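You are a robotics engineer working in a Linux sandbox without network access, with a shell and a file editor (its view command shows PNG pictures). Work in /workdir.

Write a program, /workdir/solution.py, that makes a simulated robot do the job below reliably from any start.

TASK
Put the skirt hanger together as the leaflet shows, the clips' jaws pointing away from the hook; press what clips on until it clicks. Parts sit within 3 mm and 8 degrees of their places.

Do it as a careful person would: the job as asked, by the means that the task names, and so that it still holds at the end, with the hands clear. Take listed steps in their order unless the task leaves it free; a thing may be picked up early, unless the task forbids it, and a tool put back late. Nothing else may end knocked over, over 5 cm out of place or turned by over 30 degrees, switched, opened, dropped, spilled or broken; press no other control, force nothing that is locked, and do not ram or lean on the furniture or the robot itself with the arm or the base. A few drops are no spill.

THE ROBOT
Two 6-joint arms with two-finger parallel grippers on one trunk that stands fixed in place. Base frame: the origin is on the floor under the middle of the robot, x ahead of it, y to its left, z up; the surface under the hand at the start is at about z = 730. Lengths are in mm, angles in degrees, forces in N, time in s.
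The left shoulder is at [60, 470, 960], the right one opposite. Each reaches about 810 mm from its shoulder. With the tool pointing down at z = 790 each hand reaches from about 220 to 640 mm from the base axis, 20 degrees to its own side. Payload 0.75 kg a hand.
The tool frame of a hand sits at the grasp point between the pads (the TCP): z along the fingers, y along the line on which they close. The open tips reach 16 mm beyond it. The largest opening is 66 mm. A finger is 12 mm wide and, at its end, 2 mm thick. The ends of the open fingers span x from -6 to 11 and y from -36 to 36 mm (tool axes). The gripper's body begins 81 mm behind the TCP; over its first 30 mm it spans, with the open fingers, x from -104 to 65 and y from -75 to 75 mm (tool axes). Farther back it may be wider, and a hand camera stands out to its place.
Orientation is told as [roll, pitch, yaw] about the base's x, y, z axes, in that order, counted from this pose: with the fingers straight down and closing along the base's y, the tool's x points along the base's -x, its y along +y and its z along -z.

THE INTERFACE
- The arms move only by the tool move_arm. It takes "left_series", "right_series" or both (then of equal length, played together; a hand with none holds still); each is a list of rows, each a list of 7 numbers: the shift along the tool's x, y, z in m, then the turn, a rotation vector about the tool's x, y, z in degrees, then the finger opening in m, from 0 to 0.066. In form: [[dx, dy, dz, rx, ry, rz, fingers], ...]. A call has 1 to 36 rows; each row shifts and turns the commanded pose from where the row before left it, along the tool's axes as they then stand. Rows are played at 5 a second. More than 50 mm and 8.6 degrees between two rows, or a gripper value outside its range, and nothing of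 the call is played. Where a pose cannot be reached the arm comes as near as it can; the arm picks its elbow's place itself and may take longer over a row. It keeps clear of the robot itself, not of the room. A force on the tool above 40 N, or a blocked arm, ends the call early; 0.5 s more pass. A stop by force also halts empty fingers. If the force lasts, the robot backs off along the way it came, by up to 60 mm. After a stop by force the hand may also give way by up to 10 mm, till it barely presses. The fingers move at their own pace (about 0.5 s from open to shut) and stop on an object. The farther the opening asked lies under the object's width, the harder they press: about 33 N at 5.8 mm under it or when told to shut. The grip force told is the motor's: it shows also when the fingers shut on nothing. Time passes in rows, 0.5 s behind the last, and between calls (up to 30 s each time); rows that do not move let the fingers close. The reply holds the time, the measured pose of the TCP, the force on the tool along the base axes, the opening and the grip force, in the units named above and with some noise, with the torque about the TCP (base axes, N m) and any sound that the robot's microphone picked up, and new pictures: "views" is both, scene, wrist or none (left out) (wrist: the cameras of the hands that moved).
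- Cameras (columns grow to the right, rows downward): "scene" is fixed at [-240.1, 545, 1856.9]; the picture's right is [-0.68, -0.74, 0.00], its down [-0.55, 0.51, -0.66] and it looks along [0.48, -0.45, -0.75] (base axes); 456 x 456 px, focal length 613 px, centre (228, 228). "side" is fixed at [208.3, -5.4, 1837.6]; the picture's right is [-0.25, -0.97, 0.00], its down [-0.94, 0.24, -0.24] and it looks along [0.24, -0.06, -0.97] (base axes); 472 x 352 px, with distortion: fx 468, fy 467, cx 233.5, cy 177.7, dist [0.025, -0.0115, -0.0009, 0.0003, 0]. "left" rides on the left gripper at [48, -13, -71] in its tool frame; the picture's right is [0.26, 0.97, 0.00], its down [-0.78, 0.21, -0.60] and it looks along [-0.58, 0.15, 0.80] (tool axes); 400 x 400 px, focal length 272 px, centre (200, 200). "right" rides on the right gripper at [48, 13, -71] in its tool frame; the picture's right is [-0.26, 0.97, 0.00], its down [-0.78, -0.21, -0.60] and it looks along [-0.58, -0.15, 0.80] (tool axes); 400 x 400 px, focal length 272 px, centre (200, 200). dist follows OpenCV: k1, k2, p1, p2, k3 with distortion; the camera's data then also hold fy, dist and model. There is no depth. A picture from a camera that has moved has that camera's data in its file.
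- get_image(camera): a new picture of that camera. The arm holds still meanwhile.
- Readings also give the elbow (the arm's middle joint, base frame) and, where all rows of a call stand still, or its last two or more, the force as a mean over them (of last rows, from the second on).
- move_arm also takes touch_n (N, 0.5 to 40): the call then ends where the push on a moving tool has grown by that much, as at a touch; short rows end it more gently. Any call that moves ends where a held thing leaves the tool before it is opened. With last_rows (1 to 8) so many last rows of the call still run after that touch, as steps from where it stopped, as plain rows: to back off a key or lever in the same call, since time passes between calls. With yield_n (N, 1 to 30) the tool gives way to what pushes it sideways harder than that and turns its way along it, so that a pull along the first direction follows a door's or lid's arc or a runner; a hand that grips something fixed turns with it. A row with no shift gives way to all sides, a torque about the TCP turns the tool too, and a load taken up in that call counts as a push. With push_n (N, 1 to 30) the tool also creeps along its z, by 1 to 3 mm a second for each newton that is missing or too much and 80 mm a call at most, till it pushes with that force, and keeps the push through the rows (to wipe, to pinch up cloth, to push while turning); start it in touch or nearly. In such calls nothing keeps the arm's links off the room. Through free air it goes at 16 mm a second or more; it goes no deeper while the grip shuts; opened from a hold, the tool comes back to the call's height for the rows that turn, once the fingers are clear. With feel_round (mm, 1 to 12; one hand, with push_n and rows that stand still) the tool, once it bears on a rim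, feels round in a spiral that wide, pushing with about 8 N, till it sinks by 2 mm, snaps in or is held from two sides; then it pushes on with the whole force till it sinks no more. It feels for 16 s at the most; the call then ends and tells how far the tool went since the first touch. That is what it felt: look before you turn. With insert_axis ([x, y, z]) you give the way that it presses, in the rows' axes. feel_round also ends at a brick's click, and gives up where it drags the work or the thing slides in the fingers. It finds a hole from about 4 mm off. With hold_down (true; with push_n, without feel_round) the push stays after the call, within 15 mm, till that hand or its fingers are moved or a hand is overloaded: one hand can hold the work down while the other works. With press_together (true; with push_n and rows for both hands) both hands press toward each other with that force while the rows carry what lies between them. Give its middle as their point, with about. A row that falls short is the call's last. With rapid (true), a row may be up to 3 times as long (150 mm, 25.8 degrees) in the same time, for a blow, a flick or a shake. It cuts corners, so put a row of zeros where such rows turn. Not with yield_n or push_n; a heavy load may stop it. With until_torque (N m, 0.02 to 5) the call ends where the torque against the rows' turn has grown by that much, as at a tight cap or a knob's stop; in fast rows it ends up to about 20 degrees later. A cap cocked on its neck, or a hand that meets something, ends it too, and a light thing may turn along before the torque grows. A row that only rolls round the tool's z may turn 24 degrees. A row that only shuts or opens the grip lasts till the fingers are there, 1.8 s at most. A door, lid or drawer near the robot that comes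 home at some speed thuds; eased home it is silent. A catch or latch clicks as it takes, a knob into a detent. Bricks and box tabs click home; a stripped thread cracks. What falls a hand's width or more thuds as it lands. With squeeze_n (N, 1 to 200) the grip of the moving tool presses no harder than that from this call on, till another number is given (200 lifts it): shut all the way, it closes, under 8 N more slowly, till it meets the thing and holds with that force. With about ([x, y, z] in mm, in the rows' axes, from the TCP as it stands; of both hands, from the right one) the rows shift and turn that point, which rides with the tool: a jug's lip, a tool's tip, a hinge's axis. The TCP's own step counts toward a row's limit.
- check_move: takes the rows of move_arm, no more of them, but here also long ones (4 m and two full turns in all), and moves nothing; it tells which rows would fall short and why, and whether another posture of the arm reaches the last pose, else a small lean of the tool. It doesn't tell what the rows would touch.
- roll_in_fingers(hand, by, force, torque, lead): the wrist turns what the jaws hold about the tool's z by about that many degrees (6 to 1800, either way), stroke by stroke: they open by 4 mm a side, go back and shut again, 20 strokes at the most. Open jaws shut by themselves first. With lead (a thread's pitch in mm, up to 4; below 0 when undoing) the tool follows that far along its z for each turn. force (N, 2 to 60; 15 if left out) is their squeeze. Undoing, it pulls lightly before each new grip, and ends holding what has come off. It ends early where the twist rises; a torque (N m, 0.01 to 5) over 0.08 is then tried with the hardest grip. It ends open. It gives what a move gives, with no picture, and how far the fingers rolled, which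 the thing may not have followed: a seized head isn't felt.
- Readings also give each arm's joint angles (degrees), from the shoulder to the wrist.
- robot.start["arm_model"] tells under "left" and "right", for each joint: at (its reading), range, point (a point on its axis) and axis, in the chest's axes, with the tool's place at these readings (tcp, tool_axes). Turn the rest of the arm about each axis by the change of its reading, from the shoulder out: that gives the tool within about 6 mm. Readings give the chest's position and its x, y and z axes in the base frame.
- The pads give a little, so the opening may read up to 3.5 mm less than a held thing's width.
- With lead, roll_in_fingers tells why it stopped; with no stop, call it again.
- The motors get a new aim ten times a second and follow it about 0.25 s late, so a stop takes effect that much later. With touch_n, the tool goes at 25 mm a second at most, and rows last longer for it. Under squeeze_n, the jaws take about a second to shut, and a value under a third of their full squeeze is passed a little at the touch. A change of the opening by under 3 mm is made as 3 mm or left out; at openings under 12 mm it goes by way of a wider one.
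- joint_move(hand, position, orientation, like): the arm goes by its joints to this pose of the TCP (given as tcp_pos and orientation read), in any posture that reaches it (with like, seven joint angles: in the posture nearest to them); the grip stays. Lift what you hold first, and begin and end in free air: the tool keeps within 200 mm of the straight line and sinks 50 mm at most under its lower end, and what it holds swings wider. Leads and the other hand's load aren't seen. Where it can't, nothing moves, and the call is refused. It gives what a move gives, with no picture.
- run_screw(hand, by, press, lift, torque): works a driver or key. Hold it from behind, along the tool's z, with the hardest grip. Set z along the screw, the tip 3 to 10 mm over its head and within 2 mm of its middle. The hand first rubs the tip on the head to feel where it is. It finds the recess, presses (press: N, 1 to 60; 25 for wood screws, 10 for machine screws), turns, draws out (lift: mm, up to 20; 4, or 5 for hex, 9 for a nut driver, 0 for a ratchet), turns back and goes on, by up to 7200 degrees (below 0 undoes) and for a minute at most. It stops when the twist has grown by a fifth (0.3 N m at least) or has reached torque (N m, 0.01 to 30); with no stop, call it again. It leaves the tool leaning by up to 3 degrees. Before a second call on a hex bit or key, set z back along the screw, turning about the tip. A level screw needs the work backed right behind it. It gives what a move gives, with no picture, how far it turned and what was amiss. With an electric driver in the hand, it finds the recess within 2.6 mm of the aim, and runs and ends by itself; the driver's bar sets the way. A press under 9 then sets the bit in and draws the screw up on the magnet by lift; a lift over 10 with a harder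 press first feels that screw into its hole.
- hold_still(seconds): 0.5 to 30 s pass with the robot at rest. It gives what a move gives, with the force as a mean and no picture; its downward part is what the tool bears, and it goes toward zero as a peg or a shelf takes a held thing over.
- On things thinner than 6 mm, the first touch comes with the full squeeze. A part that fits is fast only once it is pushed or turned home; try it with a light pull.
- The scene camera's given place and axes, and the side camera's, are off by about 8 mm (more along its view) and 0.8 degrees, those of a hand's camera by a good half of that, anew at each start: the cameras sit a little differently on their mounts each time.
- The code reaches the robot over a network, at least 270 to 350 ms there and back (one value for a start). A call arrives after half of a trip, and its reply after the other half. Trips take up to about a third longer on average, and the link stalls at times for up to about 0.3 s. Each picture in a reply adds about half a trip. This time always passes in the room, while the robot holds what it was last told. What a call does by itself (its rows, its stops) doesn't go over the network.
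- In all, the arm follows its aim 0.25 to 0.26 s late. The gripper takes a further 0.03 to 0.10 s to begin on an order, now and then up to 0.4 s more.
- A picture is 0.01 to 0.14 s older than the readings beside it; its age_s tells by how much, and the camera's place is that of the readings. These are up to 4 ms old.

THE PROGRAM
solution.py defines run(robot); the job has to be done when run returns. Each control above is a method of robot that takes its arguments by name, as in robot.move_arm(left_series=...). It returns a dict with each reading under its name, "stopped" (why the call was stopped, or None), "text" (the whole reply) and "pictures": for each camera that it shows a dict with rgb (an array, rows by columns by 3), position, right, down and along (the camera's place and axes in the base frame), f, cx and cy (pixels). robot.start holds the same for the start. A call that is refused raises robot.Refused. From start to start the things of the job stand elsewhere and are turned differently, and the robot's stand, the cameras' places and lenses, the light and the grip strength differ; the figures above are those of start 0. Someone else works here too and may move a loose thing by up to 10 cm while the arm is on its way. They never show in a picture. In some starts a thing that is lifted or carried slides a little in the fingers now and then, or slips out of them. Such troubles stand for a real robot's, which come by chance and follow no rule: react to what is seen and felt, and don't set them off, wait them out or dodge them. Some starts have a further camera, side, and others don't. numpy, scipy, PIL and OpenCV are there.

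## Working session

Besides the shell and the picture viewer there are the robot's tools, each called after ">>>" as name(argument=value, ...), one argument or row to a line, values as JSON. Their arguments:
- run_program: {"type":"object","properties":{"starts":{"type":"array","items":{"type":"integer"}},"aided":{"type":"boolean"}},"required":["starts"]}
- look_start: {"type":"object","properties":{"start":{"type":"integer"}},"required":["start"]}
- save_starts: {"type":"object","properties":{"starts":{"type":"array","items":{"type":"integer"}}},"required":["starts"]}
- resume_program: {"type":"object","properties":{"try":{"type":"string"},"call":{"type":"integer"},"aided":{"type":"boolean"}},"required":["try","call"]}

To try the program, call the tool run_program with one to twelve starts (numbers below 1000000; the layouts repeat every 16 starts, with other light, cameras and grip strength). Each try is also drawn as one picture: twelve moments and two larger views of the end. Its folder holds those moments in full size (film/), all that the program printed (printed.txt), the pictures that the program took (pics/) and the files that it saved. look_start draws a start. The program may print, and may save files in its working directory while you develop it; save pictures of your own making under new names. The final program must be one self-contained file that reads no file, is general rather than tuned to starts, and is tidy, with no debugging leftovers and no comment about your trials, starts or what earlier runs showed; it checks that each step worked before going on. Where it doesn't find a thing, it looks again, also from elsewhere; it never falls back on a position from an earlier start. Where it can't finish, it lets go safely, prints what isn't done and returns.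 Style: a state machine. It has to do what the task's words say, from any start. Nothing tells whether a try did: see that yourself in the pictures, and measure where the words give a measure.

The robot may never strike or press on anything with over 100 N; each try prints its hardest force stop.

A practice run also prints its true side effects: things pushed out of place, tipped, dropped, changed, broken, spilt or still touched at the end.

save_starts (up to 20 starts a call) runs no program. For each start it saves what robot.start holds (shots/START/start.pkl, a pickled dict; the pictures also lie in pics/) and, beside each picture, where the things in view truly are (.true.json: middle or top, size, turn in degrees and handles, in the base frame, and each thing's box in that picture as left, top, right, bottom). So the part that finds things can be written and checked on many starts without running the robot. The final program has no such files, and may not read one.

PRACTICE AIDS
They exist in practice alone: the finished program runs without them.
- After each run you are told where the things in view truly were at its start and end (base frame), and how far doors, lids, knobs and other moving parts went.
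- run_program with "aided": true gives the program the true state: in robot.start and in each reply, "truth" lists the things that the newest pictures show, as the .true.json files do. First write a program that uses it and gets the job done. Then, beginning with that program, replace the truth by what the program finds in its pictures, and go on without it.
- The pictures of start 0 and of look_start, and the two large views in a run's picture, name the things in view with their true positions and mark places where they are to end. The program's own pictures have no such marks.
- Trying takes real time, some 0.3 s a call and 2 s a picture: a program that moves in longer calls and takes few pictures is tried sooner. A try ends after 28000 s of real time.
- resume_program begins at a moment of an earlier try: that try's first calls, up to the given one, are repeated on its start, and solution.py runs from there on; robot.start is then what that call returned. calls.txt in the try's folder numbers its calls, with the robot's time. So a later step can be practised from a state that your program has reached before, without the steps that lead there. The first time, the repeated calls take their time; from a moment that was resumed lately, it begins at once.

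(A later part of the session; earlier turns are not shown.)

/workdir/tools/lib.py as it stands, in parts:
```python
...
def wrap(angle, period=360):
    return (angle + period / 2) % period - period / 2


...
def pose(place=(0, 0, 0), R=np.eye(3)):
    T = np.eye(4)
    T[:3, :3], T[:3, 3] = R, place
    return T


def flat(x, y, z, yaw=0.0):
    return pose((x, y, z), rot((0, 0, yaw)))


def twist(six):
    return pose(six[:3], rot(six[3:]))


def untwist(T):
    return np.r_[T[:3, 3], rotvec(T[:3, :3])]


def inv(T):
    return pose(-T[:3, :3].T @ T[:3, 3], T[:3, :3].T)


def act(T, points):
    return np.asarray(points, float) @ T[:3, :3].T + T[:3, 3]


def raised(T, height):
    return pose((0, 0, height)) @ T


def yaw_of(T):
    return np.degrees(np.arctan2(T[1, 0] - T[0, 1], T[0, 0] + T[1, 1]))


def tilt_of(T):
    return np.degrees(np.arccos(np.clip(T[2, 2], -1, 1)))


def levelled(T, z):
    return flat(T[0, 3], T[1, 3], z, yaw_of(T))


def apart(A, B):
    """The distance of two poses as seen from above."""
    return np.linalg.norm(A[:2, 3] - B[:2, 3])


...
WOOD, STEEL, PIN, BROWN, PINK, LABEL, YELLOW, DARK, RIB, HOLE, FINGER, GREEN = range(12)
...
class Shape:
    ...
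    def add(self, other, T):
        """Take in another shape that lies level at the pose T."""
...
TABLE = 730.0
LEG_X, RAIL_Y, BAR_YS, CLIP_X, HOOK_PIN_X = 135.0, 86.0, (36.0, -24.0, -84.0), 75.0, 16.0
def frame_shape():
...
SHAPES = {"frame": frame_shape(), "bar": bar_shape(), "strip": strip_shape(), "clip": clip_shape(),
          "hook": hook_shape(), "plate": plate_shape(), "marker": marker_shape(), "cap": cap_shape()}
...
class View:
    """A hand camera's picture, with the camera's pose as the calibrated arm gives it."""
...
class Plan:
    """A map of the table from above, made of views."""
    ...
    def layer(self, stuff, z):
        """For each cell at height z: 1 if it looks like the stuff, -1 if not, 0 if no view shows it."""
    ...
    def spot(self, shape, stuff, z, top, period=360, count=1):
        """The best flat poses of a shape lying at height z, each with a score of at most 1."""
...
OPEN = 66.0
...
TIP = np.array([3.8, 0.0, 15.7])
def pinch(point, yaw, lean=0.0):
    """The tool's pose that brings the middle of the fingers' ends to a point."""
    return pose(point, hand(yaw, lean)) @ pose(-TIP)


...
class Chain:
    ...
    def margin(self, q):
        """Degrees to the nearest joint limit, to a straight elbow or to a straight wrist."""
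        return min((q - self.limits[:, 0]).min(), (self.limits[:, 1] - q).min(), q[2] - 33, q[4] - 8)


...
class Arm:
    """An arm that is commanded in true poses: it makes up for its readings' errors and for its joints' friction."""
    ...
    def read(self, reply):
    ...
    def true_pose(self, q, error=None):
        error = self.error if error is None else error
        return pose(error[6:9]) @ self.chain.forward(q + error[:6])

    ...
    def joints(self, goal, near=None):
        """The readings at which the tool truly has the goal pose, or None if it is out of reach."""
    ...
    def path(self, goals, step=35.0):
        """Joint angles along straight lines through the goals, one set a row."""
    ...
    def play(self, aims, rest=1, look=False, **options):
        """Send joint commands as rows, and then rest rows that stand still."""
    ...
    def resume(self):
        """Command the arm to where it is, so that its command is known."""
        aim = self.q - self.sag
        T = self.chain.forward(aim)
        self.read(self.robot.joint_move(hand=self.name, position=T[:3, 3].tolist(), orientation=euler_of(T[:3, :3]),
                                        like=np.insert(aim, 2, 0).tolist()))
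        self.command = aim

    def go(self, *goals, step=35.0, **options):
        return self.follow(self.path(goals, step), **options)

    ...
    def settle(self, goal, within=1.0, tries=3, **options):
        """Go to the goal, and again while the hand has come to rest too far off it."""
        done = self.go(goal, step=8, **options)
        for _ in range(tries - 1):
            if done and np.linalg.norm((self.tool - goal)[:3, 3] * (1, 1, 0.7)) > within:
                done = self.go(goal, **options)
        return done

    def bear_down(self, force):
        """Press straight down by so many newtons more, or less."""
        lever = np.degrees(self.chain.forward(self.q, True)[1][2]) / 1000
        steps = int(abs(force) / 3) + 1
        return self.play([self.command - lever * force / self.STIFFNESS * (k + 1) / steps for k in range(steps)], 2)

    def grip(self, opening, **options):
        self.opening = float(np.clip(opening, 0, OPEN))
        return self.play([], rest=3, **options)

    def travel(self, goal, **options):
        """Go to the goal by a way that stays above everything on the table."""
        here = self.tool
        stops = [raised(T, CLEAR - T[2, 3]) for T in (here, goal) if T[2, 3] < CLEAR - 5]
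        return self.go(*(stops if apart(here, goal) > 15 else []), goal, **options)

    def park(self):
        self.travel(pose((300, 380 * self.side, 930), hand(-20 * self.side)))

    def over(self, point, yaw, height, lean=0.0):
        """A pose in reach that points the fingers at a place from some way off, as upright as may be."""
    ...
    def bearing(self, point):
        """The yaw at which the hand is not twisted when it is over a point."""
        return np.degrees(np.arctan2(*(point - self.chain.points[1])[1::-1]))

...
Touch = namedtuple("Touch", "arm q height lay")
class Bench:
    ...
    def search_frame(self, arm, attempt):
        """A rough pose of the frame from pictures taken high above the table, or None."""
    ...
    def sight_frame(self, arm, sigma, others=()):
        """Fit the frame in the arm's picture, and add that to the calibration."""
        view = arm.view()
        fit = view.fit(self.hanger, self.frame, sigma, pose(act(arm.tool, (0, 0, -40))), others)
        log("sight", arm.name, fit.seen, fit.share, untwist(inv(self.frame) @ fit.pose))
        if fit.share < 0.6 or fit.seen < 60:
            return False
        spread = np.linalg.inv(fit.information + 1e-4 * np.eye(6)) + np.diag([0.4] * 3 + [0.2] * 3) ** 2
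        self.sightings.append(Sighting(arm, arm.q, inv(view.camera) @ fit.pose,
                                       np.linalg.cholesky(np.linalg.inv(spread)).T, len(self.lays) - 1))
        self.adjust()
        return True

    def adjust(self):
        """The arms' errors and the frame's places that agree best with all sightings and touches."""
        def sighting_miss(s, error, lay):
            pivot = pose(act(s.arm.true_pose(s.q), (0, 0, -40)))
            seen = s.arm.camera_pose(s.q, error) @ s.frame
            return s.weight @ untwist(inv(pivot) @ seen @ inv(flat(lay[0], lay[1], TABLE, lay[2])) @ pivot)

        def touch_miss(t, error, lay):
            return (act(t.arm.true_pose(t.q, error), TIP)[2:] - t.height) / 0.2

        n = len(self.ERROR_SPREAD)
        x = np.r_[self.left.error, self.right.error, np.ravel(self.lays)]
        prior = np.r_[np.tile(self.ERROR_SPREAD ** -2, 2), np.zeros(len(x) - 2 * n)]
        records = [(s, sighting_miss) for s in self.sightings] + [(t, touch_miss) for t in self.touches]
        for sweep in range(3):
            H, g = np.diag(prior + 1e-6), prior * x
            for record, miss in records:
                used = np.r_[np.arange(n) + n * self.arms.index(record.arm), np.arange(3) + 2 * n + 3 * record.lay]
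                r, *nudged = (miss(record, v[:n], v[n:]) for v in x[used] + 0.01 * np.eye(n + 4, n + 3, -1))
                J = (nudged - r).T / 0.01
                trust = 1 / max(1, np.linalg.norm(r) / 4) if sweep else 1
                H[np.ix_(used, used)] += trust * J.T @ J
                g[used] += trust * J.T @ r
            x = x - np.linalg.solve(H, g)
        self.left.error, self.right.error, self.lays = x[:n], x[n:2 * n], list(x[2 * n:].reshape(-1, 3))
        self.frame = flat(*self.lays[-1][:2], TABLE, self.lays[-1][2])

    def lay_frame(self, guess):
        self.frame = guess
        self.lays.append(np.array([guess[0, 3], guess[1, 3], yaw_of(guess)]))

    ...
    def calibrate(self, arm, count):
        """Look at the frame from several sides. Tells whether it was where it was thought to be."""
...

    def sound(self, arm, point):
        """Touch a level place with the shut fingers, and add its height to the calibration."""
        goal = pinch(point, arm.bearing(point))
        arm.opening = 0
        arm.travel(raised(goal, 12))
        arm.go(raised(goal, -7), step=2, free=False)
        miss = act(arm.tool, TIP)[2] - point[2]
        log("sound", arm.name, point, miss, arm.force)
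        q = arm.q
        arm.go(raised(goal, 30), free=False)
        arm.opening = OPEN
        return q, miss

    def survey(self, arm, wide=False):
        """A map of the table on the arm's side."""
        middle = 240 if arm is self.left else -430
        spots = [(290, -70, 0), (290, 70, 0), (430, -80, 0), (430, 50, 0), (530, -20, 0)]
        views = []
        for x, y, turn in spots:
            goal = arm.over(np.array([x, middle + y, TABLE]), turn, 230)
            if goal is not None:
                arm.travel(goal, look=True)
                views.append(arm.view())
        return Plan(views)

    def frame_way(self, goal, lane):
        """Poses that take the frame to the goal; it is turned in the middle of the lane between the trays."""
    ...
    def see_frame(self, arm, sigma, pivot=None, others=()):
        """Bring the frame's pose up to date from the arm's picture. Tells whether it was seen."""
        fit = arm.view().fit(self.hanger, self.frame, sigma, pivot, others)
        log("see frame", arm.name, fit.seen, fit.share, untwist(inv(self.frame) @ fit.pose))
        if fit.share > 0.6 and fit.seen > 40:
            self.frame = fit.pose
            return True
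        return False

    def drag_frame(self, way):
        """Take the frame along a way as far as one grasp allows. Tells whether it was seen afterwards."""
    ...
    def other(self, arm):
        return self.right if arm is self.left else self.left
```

```bash
cd /workdir && cat exp/e8.py exp/e14.py tools/see.py && ls runs | tail -20 && cat runs/021_start0/out.txt | tail -30 && cat shots/0/pics/000_scene.true.json | head -c 5000
```

```text
def pick(B,A,name,T,G,width,first):
    sh=SHAPES[name]
    A.opening=OPEN; A.travel(first,look=True)
    f=A.view().fit(sh,T,(6,6,4,.7,.7,3),pose(act(T@G,TIP))); log(name,f.share,f.seen,P(f.pose),P(T)); T=f.pose
    return T
def grasp(B,A,name,T,G,width):
    sh=SHAPES[name]
    A.opening=width+16; A.go(raised(T@G,14),look=True)
    f=A.view().fit(sh,T,(1.5,1.5,1.5,.3,.3,.4),pose(act(T@G,TIP))); log(name,f.share,f.seen,P(f.pose)); T=f.pose
    A.settle(raised(T@G,11),1.2)
    A.settle(T@G,1.2); log('at',untwist(inv(T@G)@A.tool),A.force)
    A.grip(0,look=True); log('grip',A.width,A.force)
    D=untwist(pose(-TIP)@inv(A.tool)@T@G@pose(TIP))*(1,0,1,0,1,0)
    return pose(TIP)@twist(D)@pose(-TIP)@inv(G)
def inhand(A,name,H,G):
    f=A.view().fit(SHAPES[name],A.tool@H,(1,.7,.7,.5,.5,.7),A.tool@pose(TIP)); H=inv(A.tool)@f.pose
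    log('held',f.share,f.seen,untwist(G@H),A.width,A.force); return H
def least_lean(A,T,point,yaw):
    for lean in range(0,45,4):
        G=pinch(point,yaw,lean); q=A.joints(raised(T@G,15))
        if q is not None and A.chain.margin(q)>6: return G
def body(robot):
    B,X=restore(robot); L,R=B.arms; loose=X['loose']
    sh=SHAPES['bar']
    T=min(loose['bar'],key=lambda T:T[1,3]); T=flat(*T[:3,3],wrap(yaw_of(T),180))
    stage=B.frame@flat(0,-54,7.6)
    G=least_lean(L,stage,(0,0,-1),0)
    T=pick(B,L,'bar',T,G,11.8,L.over(act(T,(-110,0,0)),0,90))
    H=grasp(B,L,'bar',T,G,11.8); H=inhand(L,'bar',H,G)
    L.travel(raised(stage,25)@inv(H),look=True); H=inhand(L,'bar',H,G)
    L.settle(raised(stage,18)@inv(H),2); L.go(raised(stage,-1)@inv(H),step=5,free=False); L.grip(26); L.go(raised(L.tool,40)); L.park()
    G=pinch((0,0,-1),0,0)
    T=pick(B,R,'bar',stage,G,11.8,raised(stage@G,70))
    B.see_frame(R,(3,3,3,.5,.5,.7),pose(act(stage@G,TIP)),[(sh,T)])
    H=grasp(B,R,'bar',T,G,11.8); H=inhand(R,'bar',H,G)
    seat=flat(0,BAR_YS[0],7.6)
    R.go(raised(R.tool,30),raised(B.frame@seat,30)@inv(H),step=15,look=True); H=inhand(R,'bar',H,G)
    FR=levelled(B.frame,TABLE)
    far=act(B.frame@seat,(-140,0,13))
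    L.opening=OPEN; L.travel(L.over(far,-90,70,20),look=True)
    mark(B,'b',H=H,loose=loose,FR=FR,G=G)
    def ends(rel): return np.r_[act(rel,(-135,0,0))+(135,0,0),act(rel,(135,0,0))-(135,0,0)]
    def observe(H,FR):
        L.look(); v=L.view(); rel=inv(B.frame)@R.tool@H
        ff=v.fit(SHAPES['frame'],FR,(3,3,3,.4,.4,.5),pose(far),[(sh,FR@rel)]); FR=ff.pose
        fb=v.fit(sh,FR@rel,(2,2,1.5,.5,.8,.8),FR@rel)
        log('  kin',ends(inv(seat)@rel),'obs',ends(inv(FR@seat)@fb.pose),fb.share,ff.share,P(FR))
        return FR
    for trial in range(5):
        for it in range(3):
            R.settle(raised(B.frame@seat,16.5)@inv(H),0.7,look=True)
            B.see_frame(R,(.7,.7,.7,.15,.15,.15),pose(act(R.tool,TIP)),[(sh,R.tool@H)])
            H=inhand(R,'bar',H,G)
            FR=observe(H,FR)
            e=ends(inv(B.frame@seat)@R.tool@H)
            if np.abs(e[[0,1,3,4]]).max()<0.9: break
        R.go(raised(B.frame@seat,-1)@inv(H),step=2,free=False)
        log('down',ends(inv(B.frame@seat)@R.tool@H),R.force,[(t['centre'],t['yaw'],t['tilt']) for t in truth(robot,'bar')][:1])
        FR=observe(H,FR)
        R.go(raised(B.frame@seat,22)@inv(H),step=3,look=True,free=False); H=inhand(R,'bar',H,G)
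        B.see_frame(R,(2,2,.7,.15,.15,.7),pose(act(R.tool,TIP)),[(sh,R.tool@H)])
def jm(A,aim):
    T=A.chain.forward(aim); t=A.reply['time']
    A.read(A.robot.joint_move(hand=A.name,position=T[:3,3].tolist(),orientation=euler_of(T[:3,:3]),like=np.insert(aim,2,0).tolist())); A.command=aim
    return A.reply['time']-t
def approach(A,goal):
    end=A.joints(goal); fall=end-A.joints(raised(goal,10),end); sense=np.where(fall<0,-1,1)
    A.follow([end-0.5*fall-0.9*sense])
    eA=(A.q-end)*sense
    t=jm(A,end-0.2*fall-0.3*sense-A.sag+sense*A.slack)
    eB=(A.q-end+0.2*fall)*sense; lagB=A.command-A.q
    jm(A,end+lagB)
    eC=(A.q-end)*sense; mC=(A.tool-goal)[:3,3]; lagC=A.command-A.q
    g2=raised(goal,-3); e2=A.joints(g2)
    jm(A,e2+lagC)
    eD=(A.q-e2)*sense; mD=(A.tool-g2)[:3,3]
    log(t,'B',eB,'C',eC,'D',eD,'mC',mC,'mD',mD,'lag',lagC)
    return np.r_[mC,mD]
def body(robot):
    R=Arm(robot,'right'); R.resume(); Arm(robot,'left').park()
    rnd=np.random.default_rng(0)
    out=[]
    for base in (pose((400,-90,790),hand(-90)),pose((300,-170,790),hand(0)),pose((400,-20,790),hand(0,10)),pose((400,-400,790),hand(90))):
        R.go(raised(base,30))
        for k in range(3):
            out.append(approach(R,twist(np.r_[rnd.normal(size=3)*2,0,0,0])@base))
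    log('RMS',np.sqrt(np.mean(np.square(out),0)),np.mean(out,0),R.reply['time'])
    R.go(pose((380,-90,820),hand(-90)))
    for step in (np.array([0,0,0,0,0,.07]),np.array([0,.04,0,0,-.04,0])):
        Q=[];q0=R.q
        for k in range(20): jm(R,R.command+step); Q.append(R.q-q0)
        log(np.array(Q).T)
"""python3 tools/see.py RUN [first_call last_call [scale [cols]]]: montage of the views with the fits drawn in."""
import sys,pickle
sys.path.insert(0,'/workdir/tools')
from lib import *
np.set_printoptions(suppress=True,linewidth=220,precision=2)
def load(run): return pickle.load(open(f'/workdir/runs/{run}/log.pkl','rb'))
def mkview(d):
    v=View(d['picture'],d['camera'],d['white']); v.mask_fingers(d['tool'],d['width']); return v
def draw(im,v,shape,T,others,s,col):
    i,uv,n,w,c=v.visible(shape,T,others)
    for p in (uv+0.5)*s-0.5: cv2.circle(im,(int(round(p[0]*16)),int(round(p[1]*16))),8 if s<1.5 else 12,col,-1,cv2.LINE_AA,4)
def tile(d,fits,s,crop=None):
    v=mkview(d); im=cv2.resize(d['picture']['rgb'],None,fx=s,fy=s,interpolation=cv2.INTER_CUBIC).copy()
    for f in fits: draw(im,v,SHAPES[f['shape']],f['pose'],[(SHAPES[a],b) for a,b in f['others']],s,(0,255,0) if f['share']>.6 else (255,0,0))
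    if crop: im=im[int(crop[1]*s):int(crop[3]*s),int(crop[0]*s):int(crop[2]*s)].copy()
    cv2.putText(im,'#%d %s '%(d['n'],d['arm'][0])+' '.join('%s%.2f'%(f['shape'][0],f['share']) for f in fits[:5]),(2,12),0,0.42,(255,255,0),1,cv2.LINE_AA)
    return im
def sheet(ims,cols,out='/workdir/v/m.png'):
    h=max(i.shape[0] for i in ims); w=max(i.shape[1] for i in ims); rows=(len(ims)+cols-1)//cols
    M=np.zeros((rows*h,min(cols,len(ims))*w,3),np.uint8)
    for k,i in enumerate(ims): M[k//cols*h:k//cols*h+i.shape[0],k%cols*w:k%cols*w+i.shape[1]]=i
    cv2.imwrite(out,M[...,::-1])
if __name__=='__main__':
    a=sys.argv; calls,DATA,V,F=load(a[1]); lo,hi=(int(a[2]),int(a[3])) if len(a)>3 else (0,10**6)
    s=float(a[4]) if len(a)>4 else 0.8; cols=int(a[5]) if len(a)>5 else 4
    crop=[int(x) for x in a[6].split(',')] if len(a)>6 else None
    seen={}
    for k,d in enumerate(V):
        if lo<=d['n']<=hi: seen.setdefault((d['n'],d['arm']),[d,[]])[1].extend(f for f in F if f['view']==k)
    print(len(seen),'views'); sheet([tile(d,f,s,crop) for d,f in list(seen.values())[:24]],cols)
009_start0
009_start5
010_start1
010_start10
010_start2
010_start6
011_start1
012_start2
013_start2
014_start2
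015_start2
016_start2
017_start2
018_start2
019_start2
020_start2
021_start0
021_start3
021_start7
021_start8
    arm.travel(raised(goal, 12))
    ~~~~~~~~~~^^^^^^^^^^^^^^^^^^
  File "solution.py", line 782, in travel
    return self.go(*(stops if apart(here, goal) > 15 else []), goal, **options)
           ~~~~~~~^^^^^^^^^^^^^^^^^^^^^^^^^^^^^^^^^^^^^^^^^^^^^^^^^^^^^^^^^^^^^
  File "solution.py", line 748, in go
    return self.follow(self.path(goals, step), **options)
           ~~~~~~~~~~~^^^^^^^^^^^^^^^^^^^^^^^^^^^^^^^^^^^
  File "solution.py", line 1068, in _spy_follow
    q0=self.q; r=_follow(self,path,**kw)
                 ~~~~~~~^^^^^^^^^^^^^^^^
  File "solution.py", line 753, in follow
    done = self.play(aims, **options)
  File "solution.py", line 735, in play
    self.resume()
    ~~~~~~~~~~~^^
  File "solution.py", line 743, in resume
    self.read(self.robot.joint_move(hand=self.name, position=T[:3, 3].tolist(), orientation=euler_of(T[:3, :3]),
              ~~~~~~~~~~~~~~~~~~~~~^^^^^^^^^^^^^^^^^^^^^^^^^^^^^^^^^^^^^^^^^^^^^^^^^^^^^^^^^^^^^^^^^^^^^^^^^^^^^
                                    like=np.insert(aim, 2, 0).tolist()))
                                    ^^^^^^^^^^^^^^^^^^^^^^^^^^^^^^^^^^^
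  File "solution.py", line 1038, in f
    r=getattr(s.r,k)(**kw); s.n+=1; s.calls.append((k,kw,r))
           ~~~~~~~~~~~~^^
Refused: it found no way there; nothing moved

{"time_s": 0.0, "things": [{"name": "hanger frame", "centre": [410.0, -50.0, 741.0], "size": [292.0, 197.0, 22.0], "yaw": -90.0, "tilt": 0, "foot_top_z": [730.0, 751.0], "box": [201, 206, 305, 319]}, {"name": "clip bar", "centre": [450.0, 180.0, 748.0], "size": [288.0, 12.0, 10.0], "yaw": 0.0, "tilt": 0, "foot_top_z": [743.0, 753.0], "box": [102, 257, 185, 343]}, {"name": "clip bar", "centre": [450.0, 223.0, 748.0], "size": [288.0, 12.0, 10.0], "yaw": 0.0, "tilt": 0, "foot_top_z": [743.0, 753.0], "box": [86, 267, 142, 330]}, {"name": "clip bar", "centre": [450.0, 266.0, 748.0], "size": [288.0, 12.0, 10.0], "yaw": 0.0, "tilt": 0, "foot_top_z": [743.0, 753.0], "box": [69, 278, 137, 355]}, {"name": "side strip", "centre": [450.0, 310.0, 747.0], "size": [18.0, 148.0, 9.0], "yaw": -90.0, "tilt": 0, "foot_top_z": [743.0, 752.0], "box": [68, 307, 115, 359]}, {"name": "side strip", "centre": [450.0, 356.0, 747.0], "size": [18.0, 148.0, 9.0], "yaw": -90.0, "tilt": 0, "foot_top_z": [743.0, 752.0], "box": [49, 319, 96, 373]}, {"name": "skirt clip", "centre": [335.0, -321.0, 745.0], "size": [24.0, 48.0, 20.0], "yaw": -86.0, "tilt": 0, "foot_top_z": [735.0, 755.0], "box": [324, 204, 345, 224]}, {"name": "skirt clip", "centre": [335.0, -394.0, 745.0], "size": [24.0, 48.0, 20.0], "yaw": -95.0, "tilt": 0, "foot_top_z": [735.0, 755.0], "box": [344, 190, 364, 209]}, {"name": "skirt clip", "centre": [335.0, -470.0, 745.0], "size": [24.0, 48.0, 20.0], "yaw": -88.0, "tilt": 0, "foot_top_z": [735.0, 755.0], "box": [363, 176, 384, 195]}, {"name": "skirt clip", "centre": [413.0, -321.0, 745.0], "size": [24.0, 48.0, 20.0], "yaw":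 -86.0, "tilt": 0, "foot_top_z": [735.0, 755.0], "box": [301, 187, 322, 206]}, {"name": "skirt clip", "centre": [413.0, -394.0, 745.0], "size": [24.0, 48.0, 20.0], "yaw": -95.0, "tilt": 0, "foot_top_z": [735.0, 755.0], "box": [321, 174, 341, 193]}, {"name": "skirt clip", "centre": [413.0, -470.0, 745.0], "size": [24.0, 48.0, 20.0], "yaw": -88.0, "tilt": 0, "foot_top_z": [735.0, 755.0], "box": [340, 160, 360, 178]}, {"name": "hanger hook", "centre": [534.0, -340.0, 746.0], "size": [56.0, 111.0, 8.0], "yaw": -90.0, "tilt": 0, "foot_top_z": [742.0, 750.0], "box": [264, 155, 305, 185]}, {"name": "head plate", "centre": [472.0, -455.0, 739.0], "size": [72.0, 24.0, 9.0], "yaw": -90.0, "tilt": 0, "foot_top_z": [735.0, 744.0], "box": [317, 153, 342, 172]}, {"name": "size marker", "centre": [523.0, -455.0, 743.0], "size": [26.0, 22.0, 17.0], "yaw": -90.0, "tilt": 0, "foot_top_z": [735.0, 752.0], "box": [309, 145, 322, 158]}, {"name": "corner cap", "centre": [575.0, -425.0, 742.0], "size": [22.0, 22.0, 14.0], "yaw": 0.0, "tilt": 0, "foot_top_z": [735.0, 749.0], "box": [289, 143, 298, 152]}]}
```

View /workdir/start0/pics/000_scene.png

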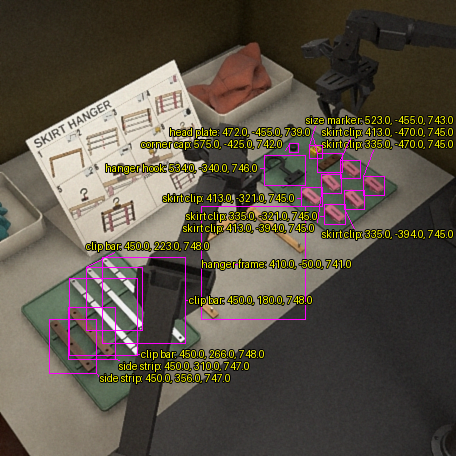

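```bash
cd /workdir && python3 - <<'EOF'
import re
p='src/f_bench.py'; s=open(p).read()
a=s.index('    def sound(self'); b=s.index('    def survey(self')
s=s[:a]+'''    def sound(self, arm, point):
        """Touch the bare table with the shut fingers, and add that to the calibration."""
        goal = pinch(point, arm.bearing(point))
        if arm.joints(raised(goal, 60)) is None or arm.joints(raised(goal, -6)) is None:
            return
        arm.opening = 0
        arm.travel(raised(goal, 12))
        arm.go(raised(goal, -6), step=2, free=False)
        miss = act(arm.tool, TIP)[2] - TABLE
        log("sound", arm.name, point, miss, arm.force)
        if abs(miss) < 4:
            self.touches.append(Touch(arm, arm.q, TABLE, 0))
        arm.go(raised(goal, 40), free=False)
        arm.opening = OPEN
        self.adjust()

'''+s[b:]
s=s.replace('''        self.left.error, self.right.error, self.lays = x[:n], x[n:2 * n], list(x[2 * n:].reshape(-1, 3))
        self.frame = flat(*self.lays[-1][:2], TABLE, self.lays[-1][2])
''','''        self.left.error, self.right.error, self.lays = x[:n], x[n:2 * n], list(x[2 * n:].reshape(-1, 3))
''')
s=s.replace('''        self.adjust()
        return True
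''','''        self.adjust()
        self.frame = flat(*self.lays[-1][:2], TABLE, self.lays[-1][2])
        return True
''')
s=s.replace('''        fit = arm.view().fit(self.hanger, self.frame, sigma, pivot, others)
        log("see frame"''','''        fit = arm.view().fit(self.hanger, levelled(self.frame, TABLE), sigma, pivot, others)
        log("see frame"''')
open(p,'w').write(s)
EOF
cat > src/g_job.py <<'EOF'
# ---------------------------------------------------------------------------- the job

# How a part looks and lies, after what turn it is the same again, where and at what yaw the fingers' ends take it,
# how wide it is there, and how high above its seat it is when it just touches what it goes onto.
Kind = namedtuple("Kind", "stuff lying top period point yaw width rim")
KINDS = {"bar": Kind(STEEL, 743, 5.4, 180, (0, 0, -1.5), 0, 11.8, 13.1),
         "strip": Kind(BROWN, 743, 8.8, 180, (0, 0, 2), 90, 18, 7.7),
         "clip": Kind(PINK, 735, 18, 360, (0, 0.75, 9), 0, 47.3, 10.5),
         "hook": Kind(DARK, 743, 6, 360, (0, -43, 1.5), 90, 54, 13.4),
         "plate": Kind(BROWN, 735, 8.6, 180, (0, 0, 2), 0, 23.8, 7.4),
         "marker": Kind(YELLOW, 735, 15.9, 180, (0, 0, 7), 90, 25.4, 11),
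         "cap": Kind(DARK, 735, 12.8, 30, (0, 0, 5), 0, 17.8, 7.8)}

# The leaflet's steps: each part and its seat on the frame.
STEPS = ([("bar", flat(0, y, 7.6)) for y in BAR_YS]
         + [("strip", flat(k * LEG_X, BAR_YS[1], 13)) for k in (1, -1)]
         + [("clip", flat(k * CLIP_X, y - 10.5, 2.5)) for y in BAR_YS for k in (-1, 1)]
         + [("hook", flat(0, RAIL_Y + 43, 7.8)), ("plate", flat(0, RAIL_Y, 13.8)), ("marker", flat(0, 114, 2.8))]
         + [("cap", flat(k * LEG_X, RAIL_Y, 7.8)) for k in (-1, 1)])

# Where on the frame one hand lays a part down for the other.
STAGES = {"bar": flat(0, -54, 7.6), "strip": flat(-111, BAR_YS[1], 13)}

Move = namedtuple("Move", "cost arm source grasp target final")


class Job(Bench):
    """The state machine: each state is a method that returns the next one."""

    def __init__(self, robot):
        super().__init__(robot)
        self.steps = list(STEPS)
        self.loose = {name: [] for name in KINDS}
        self.plans = {}
        self.move = self.part = self.held = None
        self.tries = 0

    def run(self):
        state = self.set_up
        while state:
            log("STATE", state.__name__, self.steps[0][0] if self.steps else "")
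            state = state()

    @property
    def name(self):
        return self.steps[0][0]

    @property
    def kind(self):
        return KINDS[self.name]

    @property
    def shape(self):
        return SHAPES[self.name]

    @property
    def arm(self):
        return self.move.arm

    @property
    def target(self):
        return self.frame @ self.move.target

    # ------------------------------------------------------------------------ getting ready

    def set_up(self):
        for arm in self.arms:
            arm.resume()
        for arm in (self.right, self.left):
            self.other(arm).park()
            for attempt in range(4):
                guess = self.search_frame(arm, attempt)
                if guess is None:
                    continue
                if self.frame is None or attempt or apart(guess, self.frame) > 25:
                    self.lay_frame(guess)
                if self.calibrate(arm, 6):
                    break
            else:
                return None
            self.plans[arm] = self.survey(arm)
        edges = []
        for arm, end in ((self.right, np.max), (self.left, np.min)):
            tray = self.plans[arm].layer(GREEN, TABLE + 6) > 0.5
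            edges.append(end(Plan.Y[tray.sum(1) > 50, 0]))
        self.lane = np.mean(edges)
        self.home = flat(370, np.clip(-110, edges[0] + 175, edges[1] - 168), TABLE, -90)
        for name, kind in KINDS.items():
            plan = self.plans[self.left if name in STAGES else self.right]
            count = sum(n == name for n, _ in STEPS)
            found = plan.spot(SHAPES[name], kind.stuff, kind.lying, kind.top, kind.period, count)
            self.loose[name] = [T for _, T in found]
            log(name, [(round(float(s), 2), P(T)) for s, T in found])
        return self.bring_frame

    def bring_frame(self):
        if apart(self.frame, self.home) < 10 and abs(wrap(yaw_of(self.frame) - yaw_of(self.home))) < 5:
            return self.choose if self.touches else self.touch_table
        return self.bring_frame if self.drag_frame(self.frame_way(self.home, self.lane)) else self.find_frame

    def find_frame(self):
        arm = self.right
        self.left.park()
        for attempt in range(4):
            guess = self.search_frame(arm, attempt)
            if guess is not None:
                self.lay_frame(guess)
                if self.calibrate(arm, 2):
                    return self.bring_frame
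        return None

    def touch_table(self):
        for arm in self.arms:
            self.other(arm).park()
            point = act(self.frame, (-70 * arm.side, 0, 0))
            arm.opening = OPEN
            arm.travel(arm.over(point, arm.bearing(point), 90), look=True)
            if not self.see_frame(arm, (3, 3, 2, 0.5, 0.5, 1)):
                return self.find_frame
            for x, y in ((-95, -40), (-40, 30)):
                self.sound(arm, act(levelled(self.frame, TABLE), (x * arm.side, y, 0)))
            log("error", arm.error)
        mark(self, "ready")
        return self.choose

    # ------------------------------------------------------------------------ taking a part

    def best_move(self, arm, source, target, final):
        """The easiest way for an arm to take the part from a pose to a place on the frame, or None."""
        kind, moves = self.kind, []
        for spin, turn in product(range(0, 360, kind.period), (0, 180)[:1 + (kind.period > 90)]):
            for end in range(0, 360, kind.period) if kind.period < 90 else (0,):
                for lean in (0, 8, -8, 16, -16, 24, -24, 32):
                    grasp = pinch(kind.point, kind.yaw + turn, lean)
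                    start, goal = source @ flat(0, 0, 0, spin), target @ flat(0, 0, 0, end)
                    if moves and abs(lean) > min(m.cost for m in moves):
                        break
                    qs = [arm.joints(raised(T @ grasp, 0)) for T in (start, self.frame @ goal)]
                    if any(q is None for q in qs) or any(arm.joints(raised(T @ grasp, 62)) is None
                                                        for T in (start, self.frame @ goal)):
                        continue
                    cost = abs(lean) + sum(2 * max(0, 12 - arm.chain.margin(q)) + 0.02 * abs(q[5]) for q in qs)
                    moves.append(Move(cost, arm, start, grasp, goal, final))
        return min(moves, key=lambda m: m.cost, default=None)

    def route(self, source):
        """The first move on the part's easiest way to its seat, or None."""
        seat, moves = self.steps[0][1], []
        for arm in self.arms:
            moves.append(self.best_move(arm, source, seat, True))
            stage = STAGES.get(self.name)
            if stage is not None and apart(source, self.frame @ stage) > 30:
                first = self.best_move(arm, source, stage, False)
                second = first and self.best_move(self.other(arm), self.frame @ stage, seat, True)
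                moves.append(second and first._replace(cost=12 + 0.2 * first.cost + second.cost))
        return min(filter(None, moves), key=lambda m: m.cost, default=None)

    def choose(self):
        if not self.steps:
            return self.finish
        self.loose[self.name].sort(key=lambda T: apart(T, self.frame))
        while self.loose[self.name]:
            self.move = self.route(self.loose[self.name].pop(0))
            if self.move:
                log("move", self.arm.name, self.move.cost, P(self.move.source), P(self.move.grasp), self.move.final)
                return self.inspect
        return None

    def inspect(self):
        """Look at the part from near by."""
        arm, kind, part = self.arm, self.kind, self.move.source
        self.other(arm).park()
        arm.opening = OPEN
        grasp = part @ self.move.grasp
        goals = [raised(grasp @ pose((-back, 0, 0)), 45) for back in ((50, 25, 0) if self.name == "bar" else (15, 0))]
        arm.travel(next(T for T in goals if arm.joints(T) is not None), look=True)
        view, pivot = arm.view(), pose(act(grasp, TIP))
        guesses = [part, part @ flat(0, 0, 0, 180)][:1 + (self.name == "clip")]
        fits = [view.fit(self.shape, T, (5, 5, 3, 0.7, 0.7, 4), pivot, [(self.hanger, self.frame)]) for T in guesses]
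        fit = max(fits, key=lambda f: f.share)
        log("inspect", [f.share for f in fits], fit.seen, P(fit.pose), TRUE(self.name, fit.pose))
        if fit.share < 0.5:
            return None
        self.part = levelled(fit.pose, part[2, 3])
        if fit is not fits[0]:
            self.move = self.route(self.part)
            return self.inspect
        return self.pick

    def pick(self):
        arm, kind, grasp = self.arm, self.kind, self.move.grasp
        arm.opening = min(OPEN, kind.width + 16)
        hover = kind.top - kind.point[2] + 6
        arm.go(raised(self.part @ grasp, hover), step=15, look=True)
        fit = arm.view().fit(self.shape, self.part, (2, 2, 0.5, 0.3, 0.3, 1), pose(act(self.part @ grasp, TIP)),
                             [(self.hanger, self.frame)])
        log("hover", fit.share, fit.seen, P(fit.pose), TRUE(self.name, fit.pose))
        if fit.share < 0.5:
            return None
        part = fit.pose
        arm.settle(raised(part @ grasp, hover - 3), 1.5)
        arm.settle(part @ grasp, 1.3, free=False)
        log("at", untwist(inv(part @ grasp) @ arm.tool), arm.force)
        off = untwist(pose(-TIP) @ inv(arm.tool) @ part @ grasp @ pose(TIP))
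        arm.grip(0)
        self.held = pose(TIP) @ twist(off * (1, 0, 1, 0, 1, 0)) @ pose(-TIP) @ inv(grasp)
        log("grip", arm.width, arm.force)
        if abs(arm.width - kind.width) > 3.5:
            return None
        arm.go(raised(arm.tool, 25), step=10, look=True, free=False)
        if not self.see_held():
            return None
        self.tries = 0
        return self.carry

    def see_held(self, slack=1.0):
        """Bring the part's pose in the hand up to date. Tells whether it is there."""
        arm = self.arm
        fit = arm.view().fit(self.shape, arm.tool @ self.held, np.array([1, 0.5, 0.5, 0.4, 1, 0.6]) * slack,
                             arm.tool @ pose(TIP))
        held = inv(arm.tool) @ fit.pose
        log("held", fit.share, fit.seen, untwist(pose(-TIP) @ held @ self.move.grasp @ pose(TIP)), arm.width)
        if fit.share > 0.5:
            self.held = held
        return fit.share > 0.5

    # ------------------------------------------------------------------------ putting it in its place

    def over_target(self, height, offset=np.eye(4)):
        return raised(self.target @ offset, height) @ inv(self.held)

    def see_target(self, spread):
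        arm = self.arm
        return self.see_frame(arm, (spread, spread, 0.3, 0.12, 0.12, spread / 2.5), pose(act(arm.tool, TIP)),
                              [(self.shape, arm.tool @ self.held)])

    def standing(self):
        """The held part's pose in its seat's frame, taken at the fingers."""
        point = pose((*self.kind.point[:2], 0))
        return untwist(inv(self.target @ point) @ self.arm.tool @ self.held @ point)

    def carry(self):
        self.arm.travel(self.over_target(28), look=True)
        if not self.see_held() or not self.see_target(4):
            return None
        return self.insert if self.move.final else self.hand_over

    def hand_over(self):
        arm = self.arm
        arm.settle(self.over_target(15), 2)
        arm.go(self.over_target(-1), step=4, free=False)
        log("laid", self.standing())
        self.let_go(12)
        self.move = self.best_move(self.other(arm), self.target, self.steps[0][1], True)
        return self.inspect

    def insert(self):
        arm, kind = self.arm, self.kind
        spread = min(1.2, 0.2 * max(0, self.tries - 1))
        offset = flat(*self.random.normal(size=2) * spread, 0, self.random.normal() * 0.25 * spread)
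        reach = np.ptp(self.shape.points, axis=0).max() / 2
        for _ in range(4):
            arm.settle(self.over_target(kind.rim + 3.5, offset), 0.7, look=True)
            if not self.see_held() or not self.see_target(1.5):
                return None
            miss = self.standing() - untwist(offset)
            log("hover", miss)
            if np.hypot(miss[0], miss[1]) + reach * np.radians(abs(miss[5])) < 1.2:
                break
        arm.go(self.over_target(kind.rim - 5.5, offset), step=1.5, free=False)
        log("probe", self.standing(), arm.force)
        if self.standing()[2] < kind.rim - 2:
            arm.go(self.over_target(-2, offset), step=2, free=False)
            log("down", self.standing(), arm.force, TRUE(self.name, self.target))
            if self.standing()[2] < 4:
                log("IN", self.name, self.tries)
                return self.press
        self.tries += 1
        arm.go(raised(arm.tool, kind.rim + 6 - self.standing()[2]), step=4, free=False)
        return self.insert if self.tries < 12 else None

    def press(self):
        arm = self.arm
        command = arm.command
        for k in range(4):
            arm.bear_down(8)
            log("press", self.standing(), arm.force, arm.reply.get("sound"))
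        arm.play([command])
        self.let_go(7)
        return self.check

    def let_go(self, play):
        arm = self.arm
        arm.grip(arm.width + play)
        arm.go(raised(arm.tool, 20), step=5, free=False)
        arm.opening = OPEN

    def check(self):
        arm = self.arm
        arm.go(raised(self.target @ self.move.grasp, 45), look=True)
        pivot = pose(act(self.target @ self.move.grasp, TIP))
        self.see_frame(arm, (2, 2, 1, 0.3, 0.3, 1), pivot, [(self.shape, self.target)])
        fit = arm.view().fit(self.shape, self.target, (2, 2, 2, 1, 1, 2), pivot)
        log("CHECK", self.name, fit.share, untwist(inv(self.target) @ fit.pose), TRUE(self.name, self.target),
            TRUE("frame", self.frame))
        self.hanger.add(self.shape, self.steps.pop(0)[1])
        mark(self, len(STEPS) - len(self.steps))
        return self.choose

    def finish(self):
        for arm in self.arms:
            arm.park()


def run(robot):
    Job(robot).run()
EOF
cat > tools/dev.py <<'EOF'


# ---- DEV
import builtins, pickle, traceback, base64, time as _time
LOGF=open('out.txt','w'); DATA=[]; VIEWS=[]; FITS=[]; SPY=[]; JOB=[]
def log(*a):
    builtins.print('#%d'%(SPY[0].n if SPY else 0),*[np.round(x,2) if isinstance(x,(np.ndarray,float,np.floating)) else [round(float(y),2) for y in x] if isinstance(x,list) and x and isinstance(x[0],float) else x for x in a],file=LOGF); LOGF.flush()
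np.set_printoptions(suppress=True,linewidth=220,precision=2)
class Spy:
    def __init__(s,robot): s.r=robot; s.start=robot.start; s.Refused=robot.Refused; s.n=0; s.calls=[('start',{},robot.start)]; SPY[:]=[s]
    def __getattr__(s,k):
        def f(**kw):
            try: r=getattr(s.r,k)(**kw)
            except s.Refused as e:
                log('     REFUSED',k,e); raise
            s.n+=1; s.calls.append((k,kw,{a:b for a,b in r.items() if a!='pictures'}))
            extra={a:b for a,b in r.items() if not any(a.startswith(p) for p in('left_','right_','chest','time','text','pictures','truth','stopped')) and 'joints allow' not in a}
            if r.get('stopped') or extra: log('     t=%s'%r.get('time'),k,'STOP' if r.get('stopped') else '',r.get('stopped') or '',extra)
            return r
        return f
    def dump(s):
        pickle.dump((s.calls,DATA,VIEWS,FITS),open('log.pkl','wb'))
def truth(robot,name=None):
    for k,kw,r in reversed(robot.calls):
        if r.get('truth'):
            t=r['truth']; t=t['things'] if isinstance(t,dict) else t
            return [x for x in t if name is None or x['name'].endswith(name)]
    return []
def TRUE(name,T):
    t=truth(SPY[0],name)
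    if not t: return ''
    t=min(t,key=lambda x:np.hypot(*(np.array(x['centre'][:2])-T[:2,3])))
    return 'true(%d %d %d y%d t%d)'%(*t['centre'][:2],t['foot_top_z'][0],t['yaw'],t['tilt'])
def P(T): return '(%.1f %.1f %.1f y%.1f t%.1f)'%(*T[:3,3],yaw_of(T),tilt_of(T))
_view=Arm.view
def _spy_view(self):
    v=_view(self); v.id=len(VIEWS)
    VIEWS.append(dict(n=SPY[0].n,arm=self.name,camera=v.camera,white=v.white,tool=self.tool,width=self.width,q=self.q,error=self.error,picture=self.reply['pictures'][self.name]))
    return v
Arm.view=_spy_view
_fit=View.fit
def _spy_fit(self,shape,guess,sigma,pivot=None,others=()):
    f=_fit(self,shape,guess,sigma,pivot,others)
    if hasattr(self,'id'):
        nm=lambda s:([k for k in SHAPES if SHAPES[k] is s]+['hanger%d'%(len(STEPS)-len(JOB[0].steps))])[0]
        FITS.append(dict(view=self.id,shape=nm(shape),guess=guess,sigma=np.array(sigma),pivot=pivot,others=[(nm(s),T) for s,T in others],pose=f.pose,share=f.share,seen=f.seen))
    return f
View.fit=_spy_fit
_follow=Arm.follow
def _spy_follow(self,path,**kw):
    q0=self.q; r=_follow(self,path,**kw)
    DATA.append(dict(n=SPY[0].n,arm=self.name,q0=q0,q=self.q,command=self.command,goal=path[-1],rows=len(path),sag=self.sag,slack=self.slack,miss=(self.tool-self.true_pose(path[-1]))[:3,3],free=kw.get('free',True)))
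    return r
Arm.follow=_spy_follow
class _Pickler(pickle.Pickler):
    def persistent_id(s,o):
        if o is SPY[0]: return 'robot'
        if isinstance(o,Plan): return 'plan'
        for c in (Move,Sighting,Touch,Arm,Chain,Shape):
            if o is c: return c.__name__
class _Unpickler(pickle.Unpickler):
    def persistent_load(s,k): return SPY[0] if k=='robot' else None if k=='plan' else globals()[k]
def mark(J,tag):
    keep=[a.reply for a in J.arms]
    for a in J.arms: a.reply={}
    st={k:v for k,v in J.__dict__.items() if k not in('hanger',)}
    with open('mark_%s.pkl'%tag,'wb') as f: _Pickler(f).dump(st)
    for a,r in zip(J.arms,keep): a.reply=r
    log('MARK',tag,'t=',SPY[0].calls[-1][2].get('time'),'cpu %.0f'%_time.process_time())
STATE=None
def run(robot):
    robot=Spy(robot)
    try:
        if STATE:
            import io
            J=Job.__new__(Job); J.__dict__.update(_Unpickler(io.BytesIO(base64.b64decode(STATE))).load()); JOB[:]=[J]
            J.hanger=frame_shape()
            for n,T in STEPS[:len(STEPS)-len(J.steps)]: J.hanger.add(SHAPES[n],T)
            for a in J.arms: a.read({**robot.start,'pictures':{}})
            J.set_up=J.choose
        else:
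            J=Job(robot); JOB[:]=[J]
        J.run()
    except Exception: log(traceback.format_exc())
    log('END',len(STEPS)-len(JOB[0].steps),'t=',robot.calls[-1][2].get('time'),'cpu %.0f'%_time.process_time())
    robot.dump()
EOF
cat > tools/build.sh <<'EOF'
#!/bin/bash
# usage: build.sh [mark file [extra file]] : development build
cd /workdir
cat src/*.py tools/dev.py $2 > solution.py
if [ -n "$1" ]; then echo "STATE='$(base64 -w0 $1)'" >> solution.py; fi
cat src/*.py > tools/lib.py
python3 -m py_compile solution.py
EOF
python3 - <<'EOF'
p='/workdir/tools/see.py'; s=open(p).read()
s=s.replace("def load(run)","""for _n in range(len(STEPS)+1):
    _s=frame_shape()
    for _k,_T in STEPS[:_n]: _s.add(SHAPES[_k],_T)
    SHAPES['hanger%d'%_n]=_s
def load(run)""")
open(p,'w').write(s)
EOF
tools/build.sh && echo ok
```

```text
ok
```

>>> run_program(
  starts=[0,2],
  aided=true,
)

```text
start 0: the program ran to its end; ended at 354 s after 164 calls; force stops 0; side effects: hanger bar is still touched; picture: runs/022_start0/film.png
truly, at the start (base frame, mm): hanger frame middle [410.0, -50.0, 741.0], turned -90.0 degrees; clip bar middle [450.0, 180.0, 748.0], turned 0.0 degrees; clip bar middle [450.0, 223.0, 748.0], turned 0.0 degrees; clip bar middle [450.0, 266.0, 748.0], turned 0.0 degrees; side strip middle [450.0, 310.0, 747.0], turned -90.0 degrees; side strip middle [450.0, 356.0, 747.0], turned -90.0 degrees; skirt clip middle [335.0, -321.0, 745.0], turned -86.0 degrees; skirt clip middle [335.0, -394.0, 745.0], turned -95.0 degrees; skirt clip middle [335.0, -470.0, 745.0], turned -88.0 degrees; skirt clip middle [413.0, -321.0, 745.0], turned -86.0 degrees; skirt clip middle [413.0, -394.0, 745.0], turned -95.0 degrees; skirt clip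 middle [413.0, -470.0, 745.0], turned -88.0 degrees; hanger hook middle [534.0, -340.0, 746.0], turned -90.0 degrees; head plate middle [472.0, -455.0, 739.0], turned -90.0 degrees; size marker middle [523.0, -455.0, 743.0], turned -90.0 degrees; corner cap middle [575.0, -425.0, 742.0], turned 0.0 degrees
truly, at the end (base frame, mm): hanger frame middle [387.0, -75.0, 741.0], turned -90.0 degrees; clip bar middle [419.0, -79.0, 762.0], turned 91.0 degrees; clip bar middle [450.0, 223.0, 748.0], turned 0.0 degrees; clip bar middle [450.0, 266.0, 748.0], turned 0.0 degrees; side strip middle [450.0, 310.0, 747.0], turned -90.0 degrees; side strip middle [450.0, 356.0, 747.0], turned -90.0 degrees; skirt clip middle [335.0, -321.0, 745.0], turned -86.0 degrees; skirt clip middle [335.0, -394.0, 745.0], turned -95.0 degrees; skirt clip middle [335.0, -470.0, 745.0], turned -88.0 degrees; skirt clip middle [413.0, -321.0, 745.0], turned -86.0 degrees; skirt clip middle [413.0, -394.0, 745.0], turned -95.0 degrees; skirt clip middle [413.0, -470.0, 745.0], turned -88.0 degrees; hanger hook middle [534.0, -340.0, 746.0], turned -90.0 degrees; head plate middle [472.0, -455.0, 739.0], turned -90.0 degrees; size marker middle [523.0, -455.0, 743.0], turned -90.0 degrees; corner cap middle [575.0, -425.0, 742.0], turned 0.0 degrees

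start 2: the program ran to its end; ended at 679 s after 214 calls; force stops 1, the hardest at 42 N; side effects: none; picture: runs/022_start2/film.png
truly, at the start (base frame, mm): hanger frame middle [418.0, -64.0, 741.0], turned -132.0 degrees; clip bar middle [450.0, 180.0, 748.0], turned 0.0 degrees; clip bar middle [450.0, 223.0, 748.0], turned 0.0 degrees; clip bar middle [450.0, 266.0, 748.0], turned 0.0 degrees; side strip middle [450.0, 310.0, 747.0], turned -90.0 degrees; side strip middle [450.0, 356.0, 747.0], turned -90.0 degrees; skirt clip middle [335.0, -321.0, 745.0], turned -86.0 degrees; skirt clip middle [335.0, -394.0, 745.0], turned -95.0 degrees; skirt clip middle [335.0, -470.0, 745.0], turned -88.0 degrees; skirt clip middle [413.0, -321.0, 745.0], turned -86.0 degrees; skirt clip middle [408.0, -394.0, 745.0], turned -27.0 degrees; skirt clip middle [413.0, -470.0, 745.0], turned -88.0 degrees; hanger hook middle [534.0, -340.0, 746.0], turned -90.0 degrees; head plate middle [472.0, -455.0, 739.0], turned -90.0 degrees; size marker middle [523.0, -455.0, 743.0], turned -90.0 degrees; corner cap middle [563.0, -462.0, 742.0], turned -109.0 degrees
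truly, at the end (base frame, mm): hanger frame middle [358.0, -85.0, 741.0], turned -90.0 degrees; clip bar middle [394.0, -85.0, 743.0], turned 90.0 degrees; clip bar middle [451.0, 223.0, 748.0], turned -1.0 degrees; clip bar middle [450.0, 266.0, 748.0], turned 0.0 degrees; side strip middle [450.0, 310.0, 747.0], turned -90.0 degrees; side strip middle [450.0, 356.0, 747.0], turned -90.0 degrees; skirt clip middle [342.0, -312.0, 745.0], turned -86.0 degrees; skirt clip middle [342.0, -385.0, 745.0], turned -95.0 degrees; skirt clip middle [342.0, -462.0, 745.0], turned -88.0 degrees; skirt clip middle [420.0, -312.0, 745.0], turned -86.0 degrees; skirt clip middle [416.0, -386.0, 745.0], turned -27.0 degrees; skirt clip middle [419.0, -461.0, 745.0], turned -88.0 degrees; hanger hook middle [542.0, -330.0, 746.0], turned -90.0 degrees; head plate middle [479.0, -448.0, 739.0], turned -90.0 degrees; size marker middle [530.0, -447.0, 743.0], turned -91.0 degrees; corner cap middle [570.0, -454.0, 742.0], turned -109.0 degrees
```

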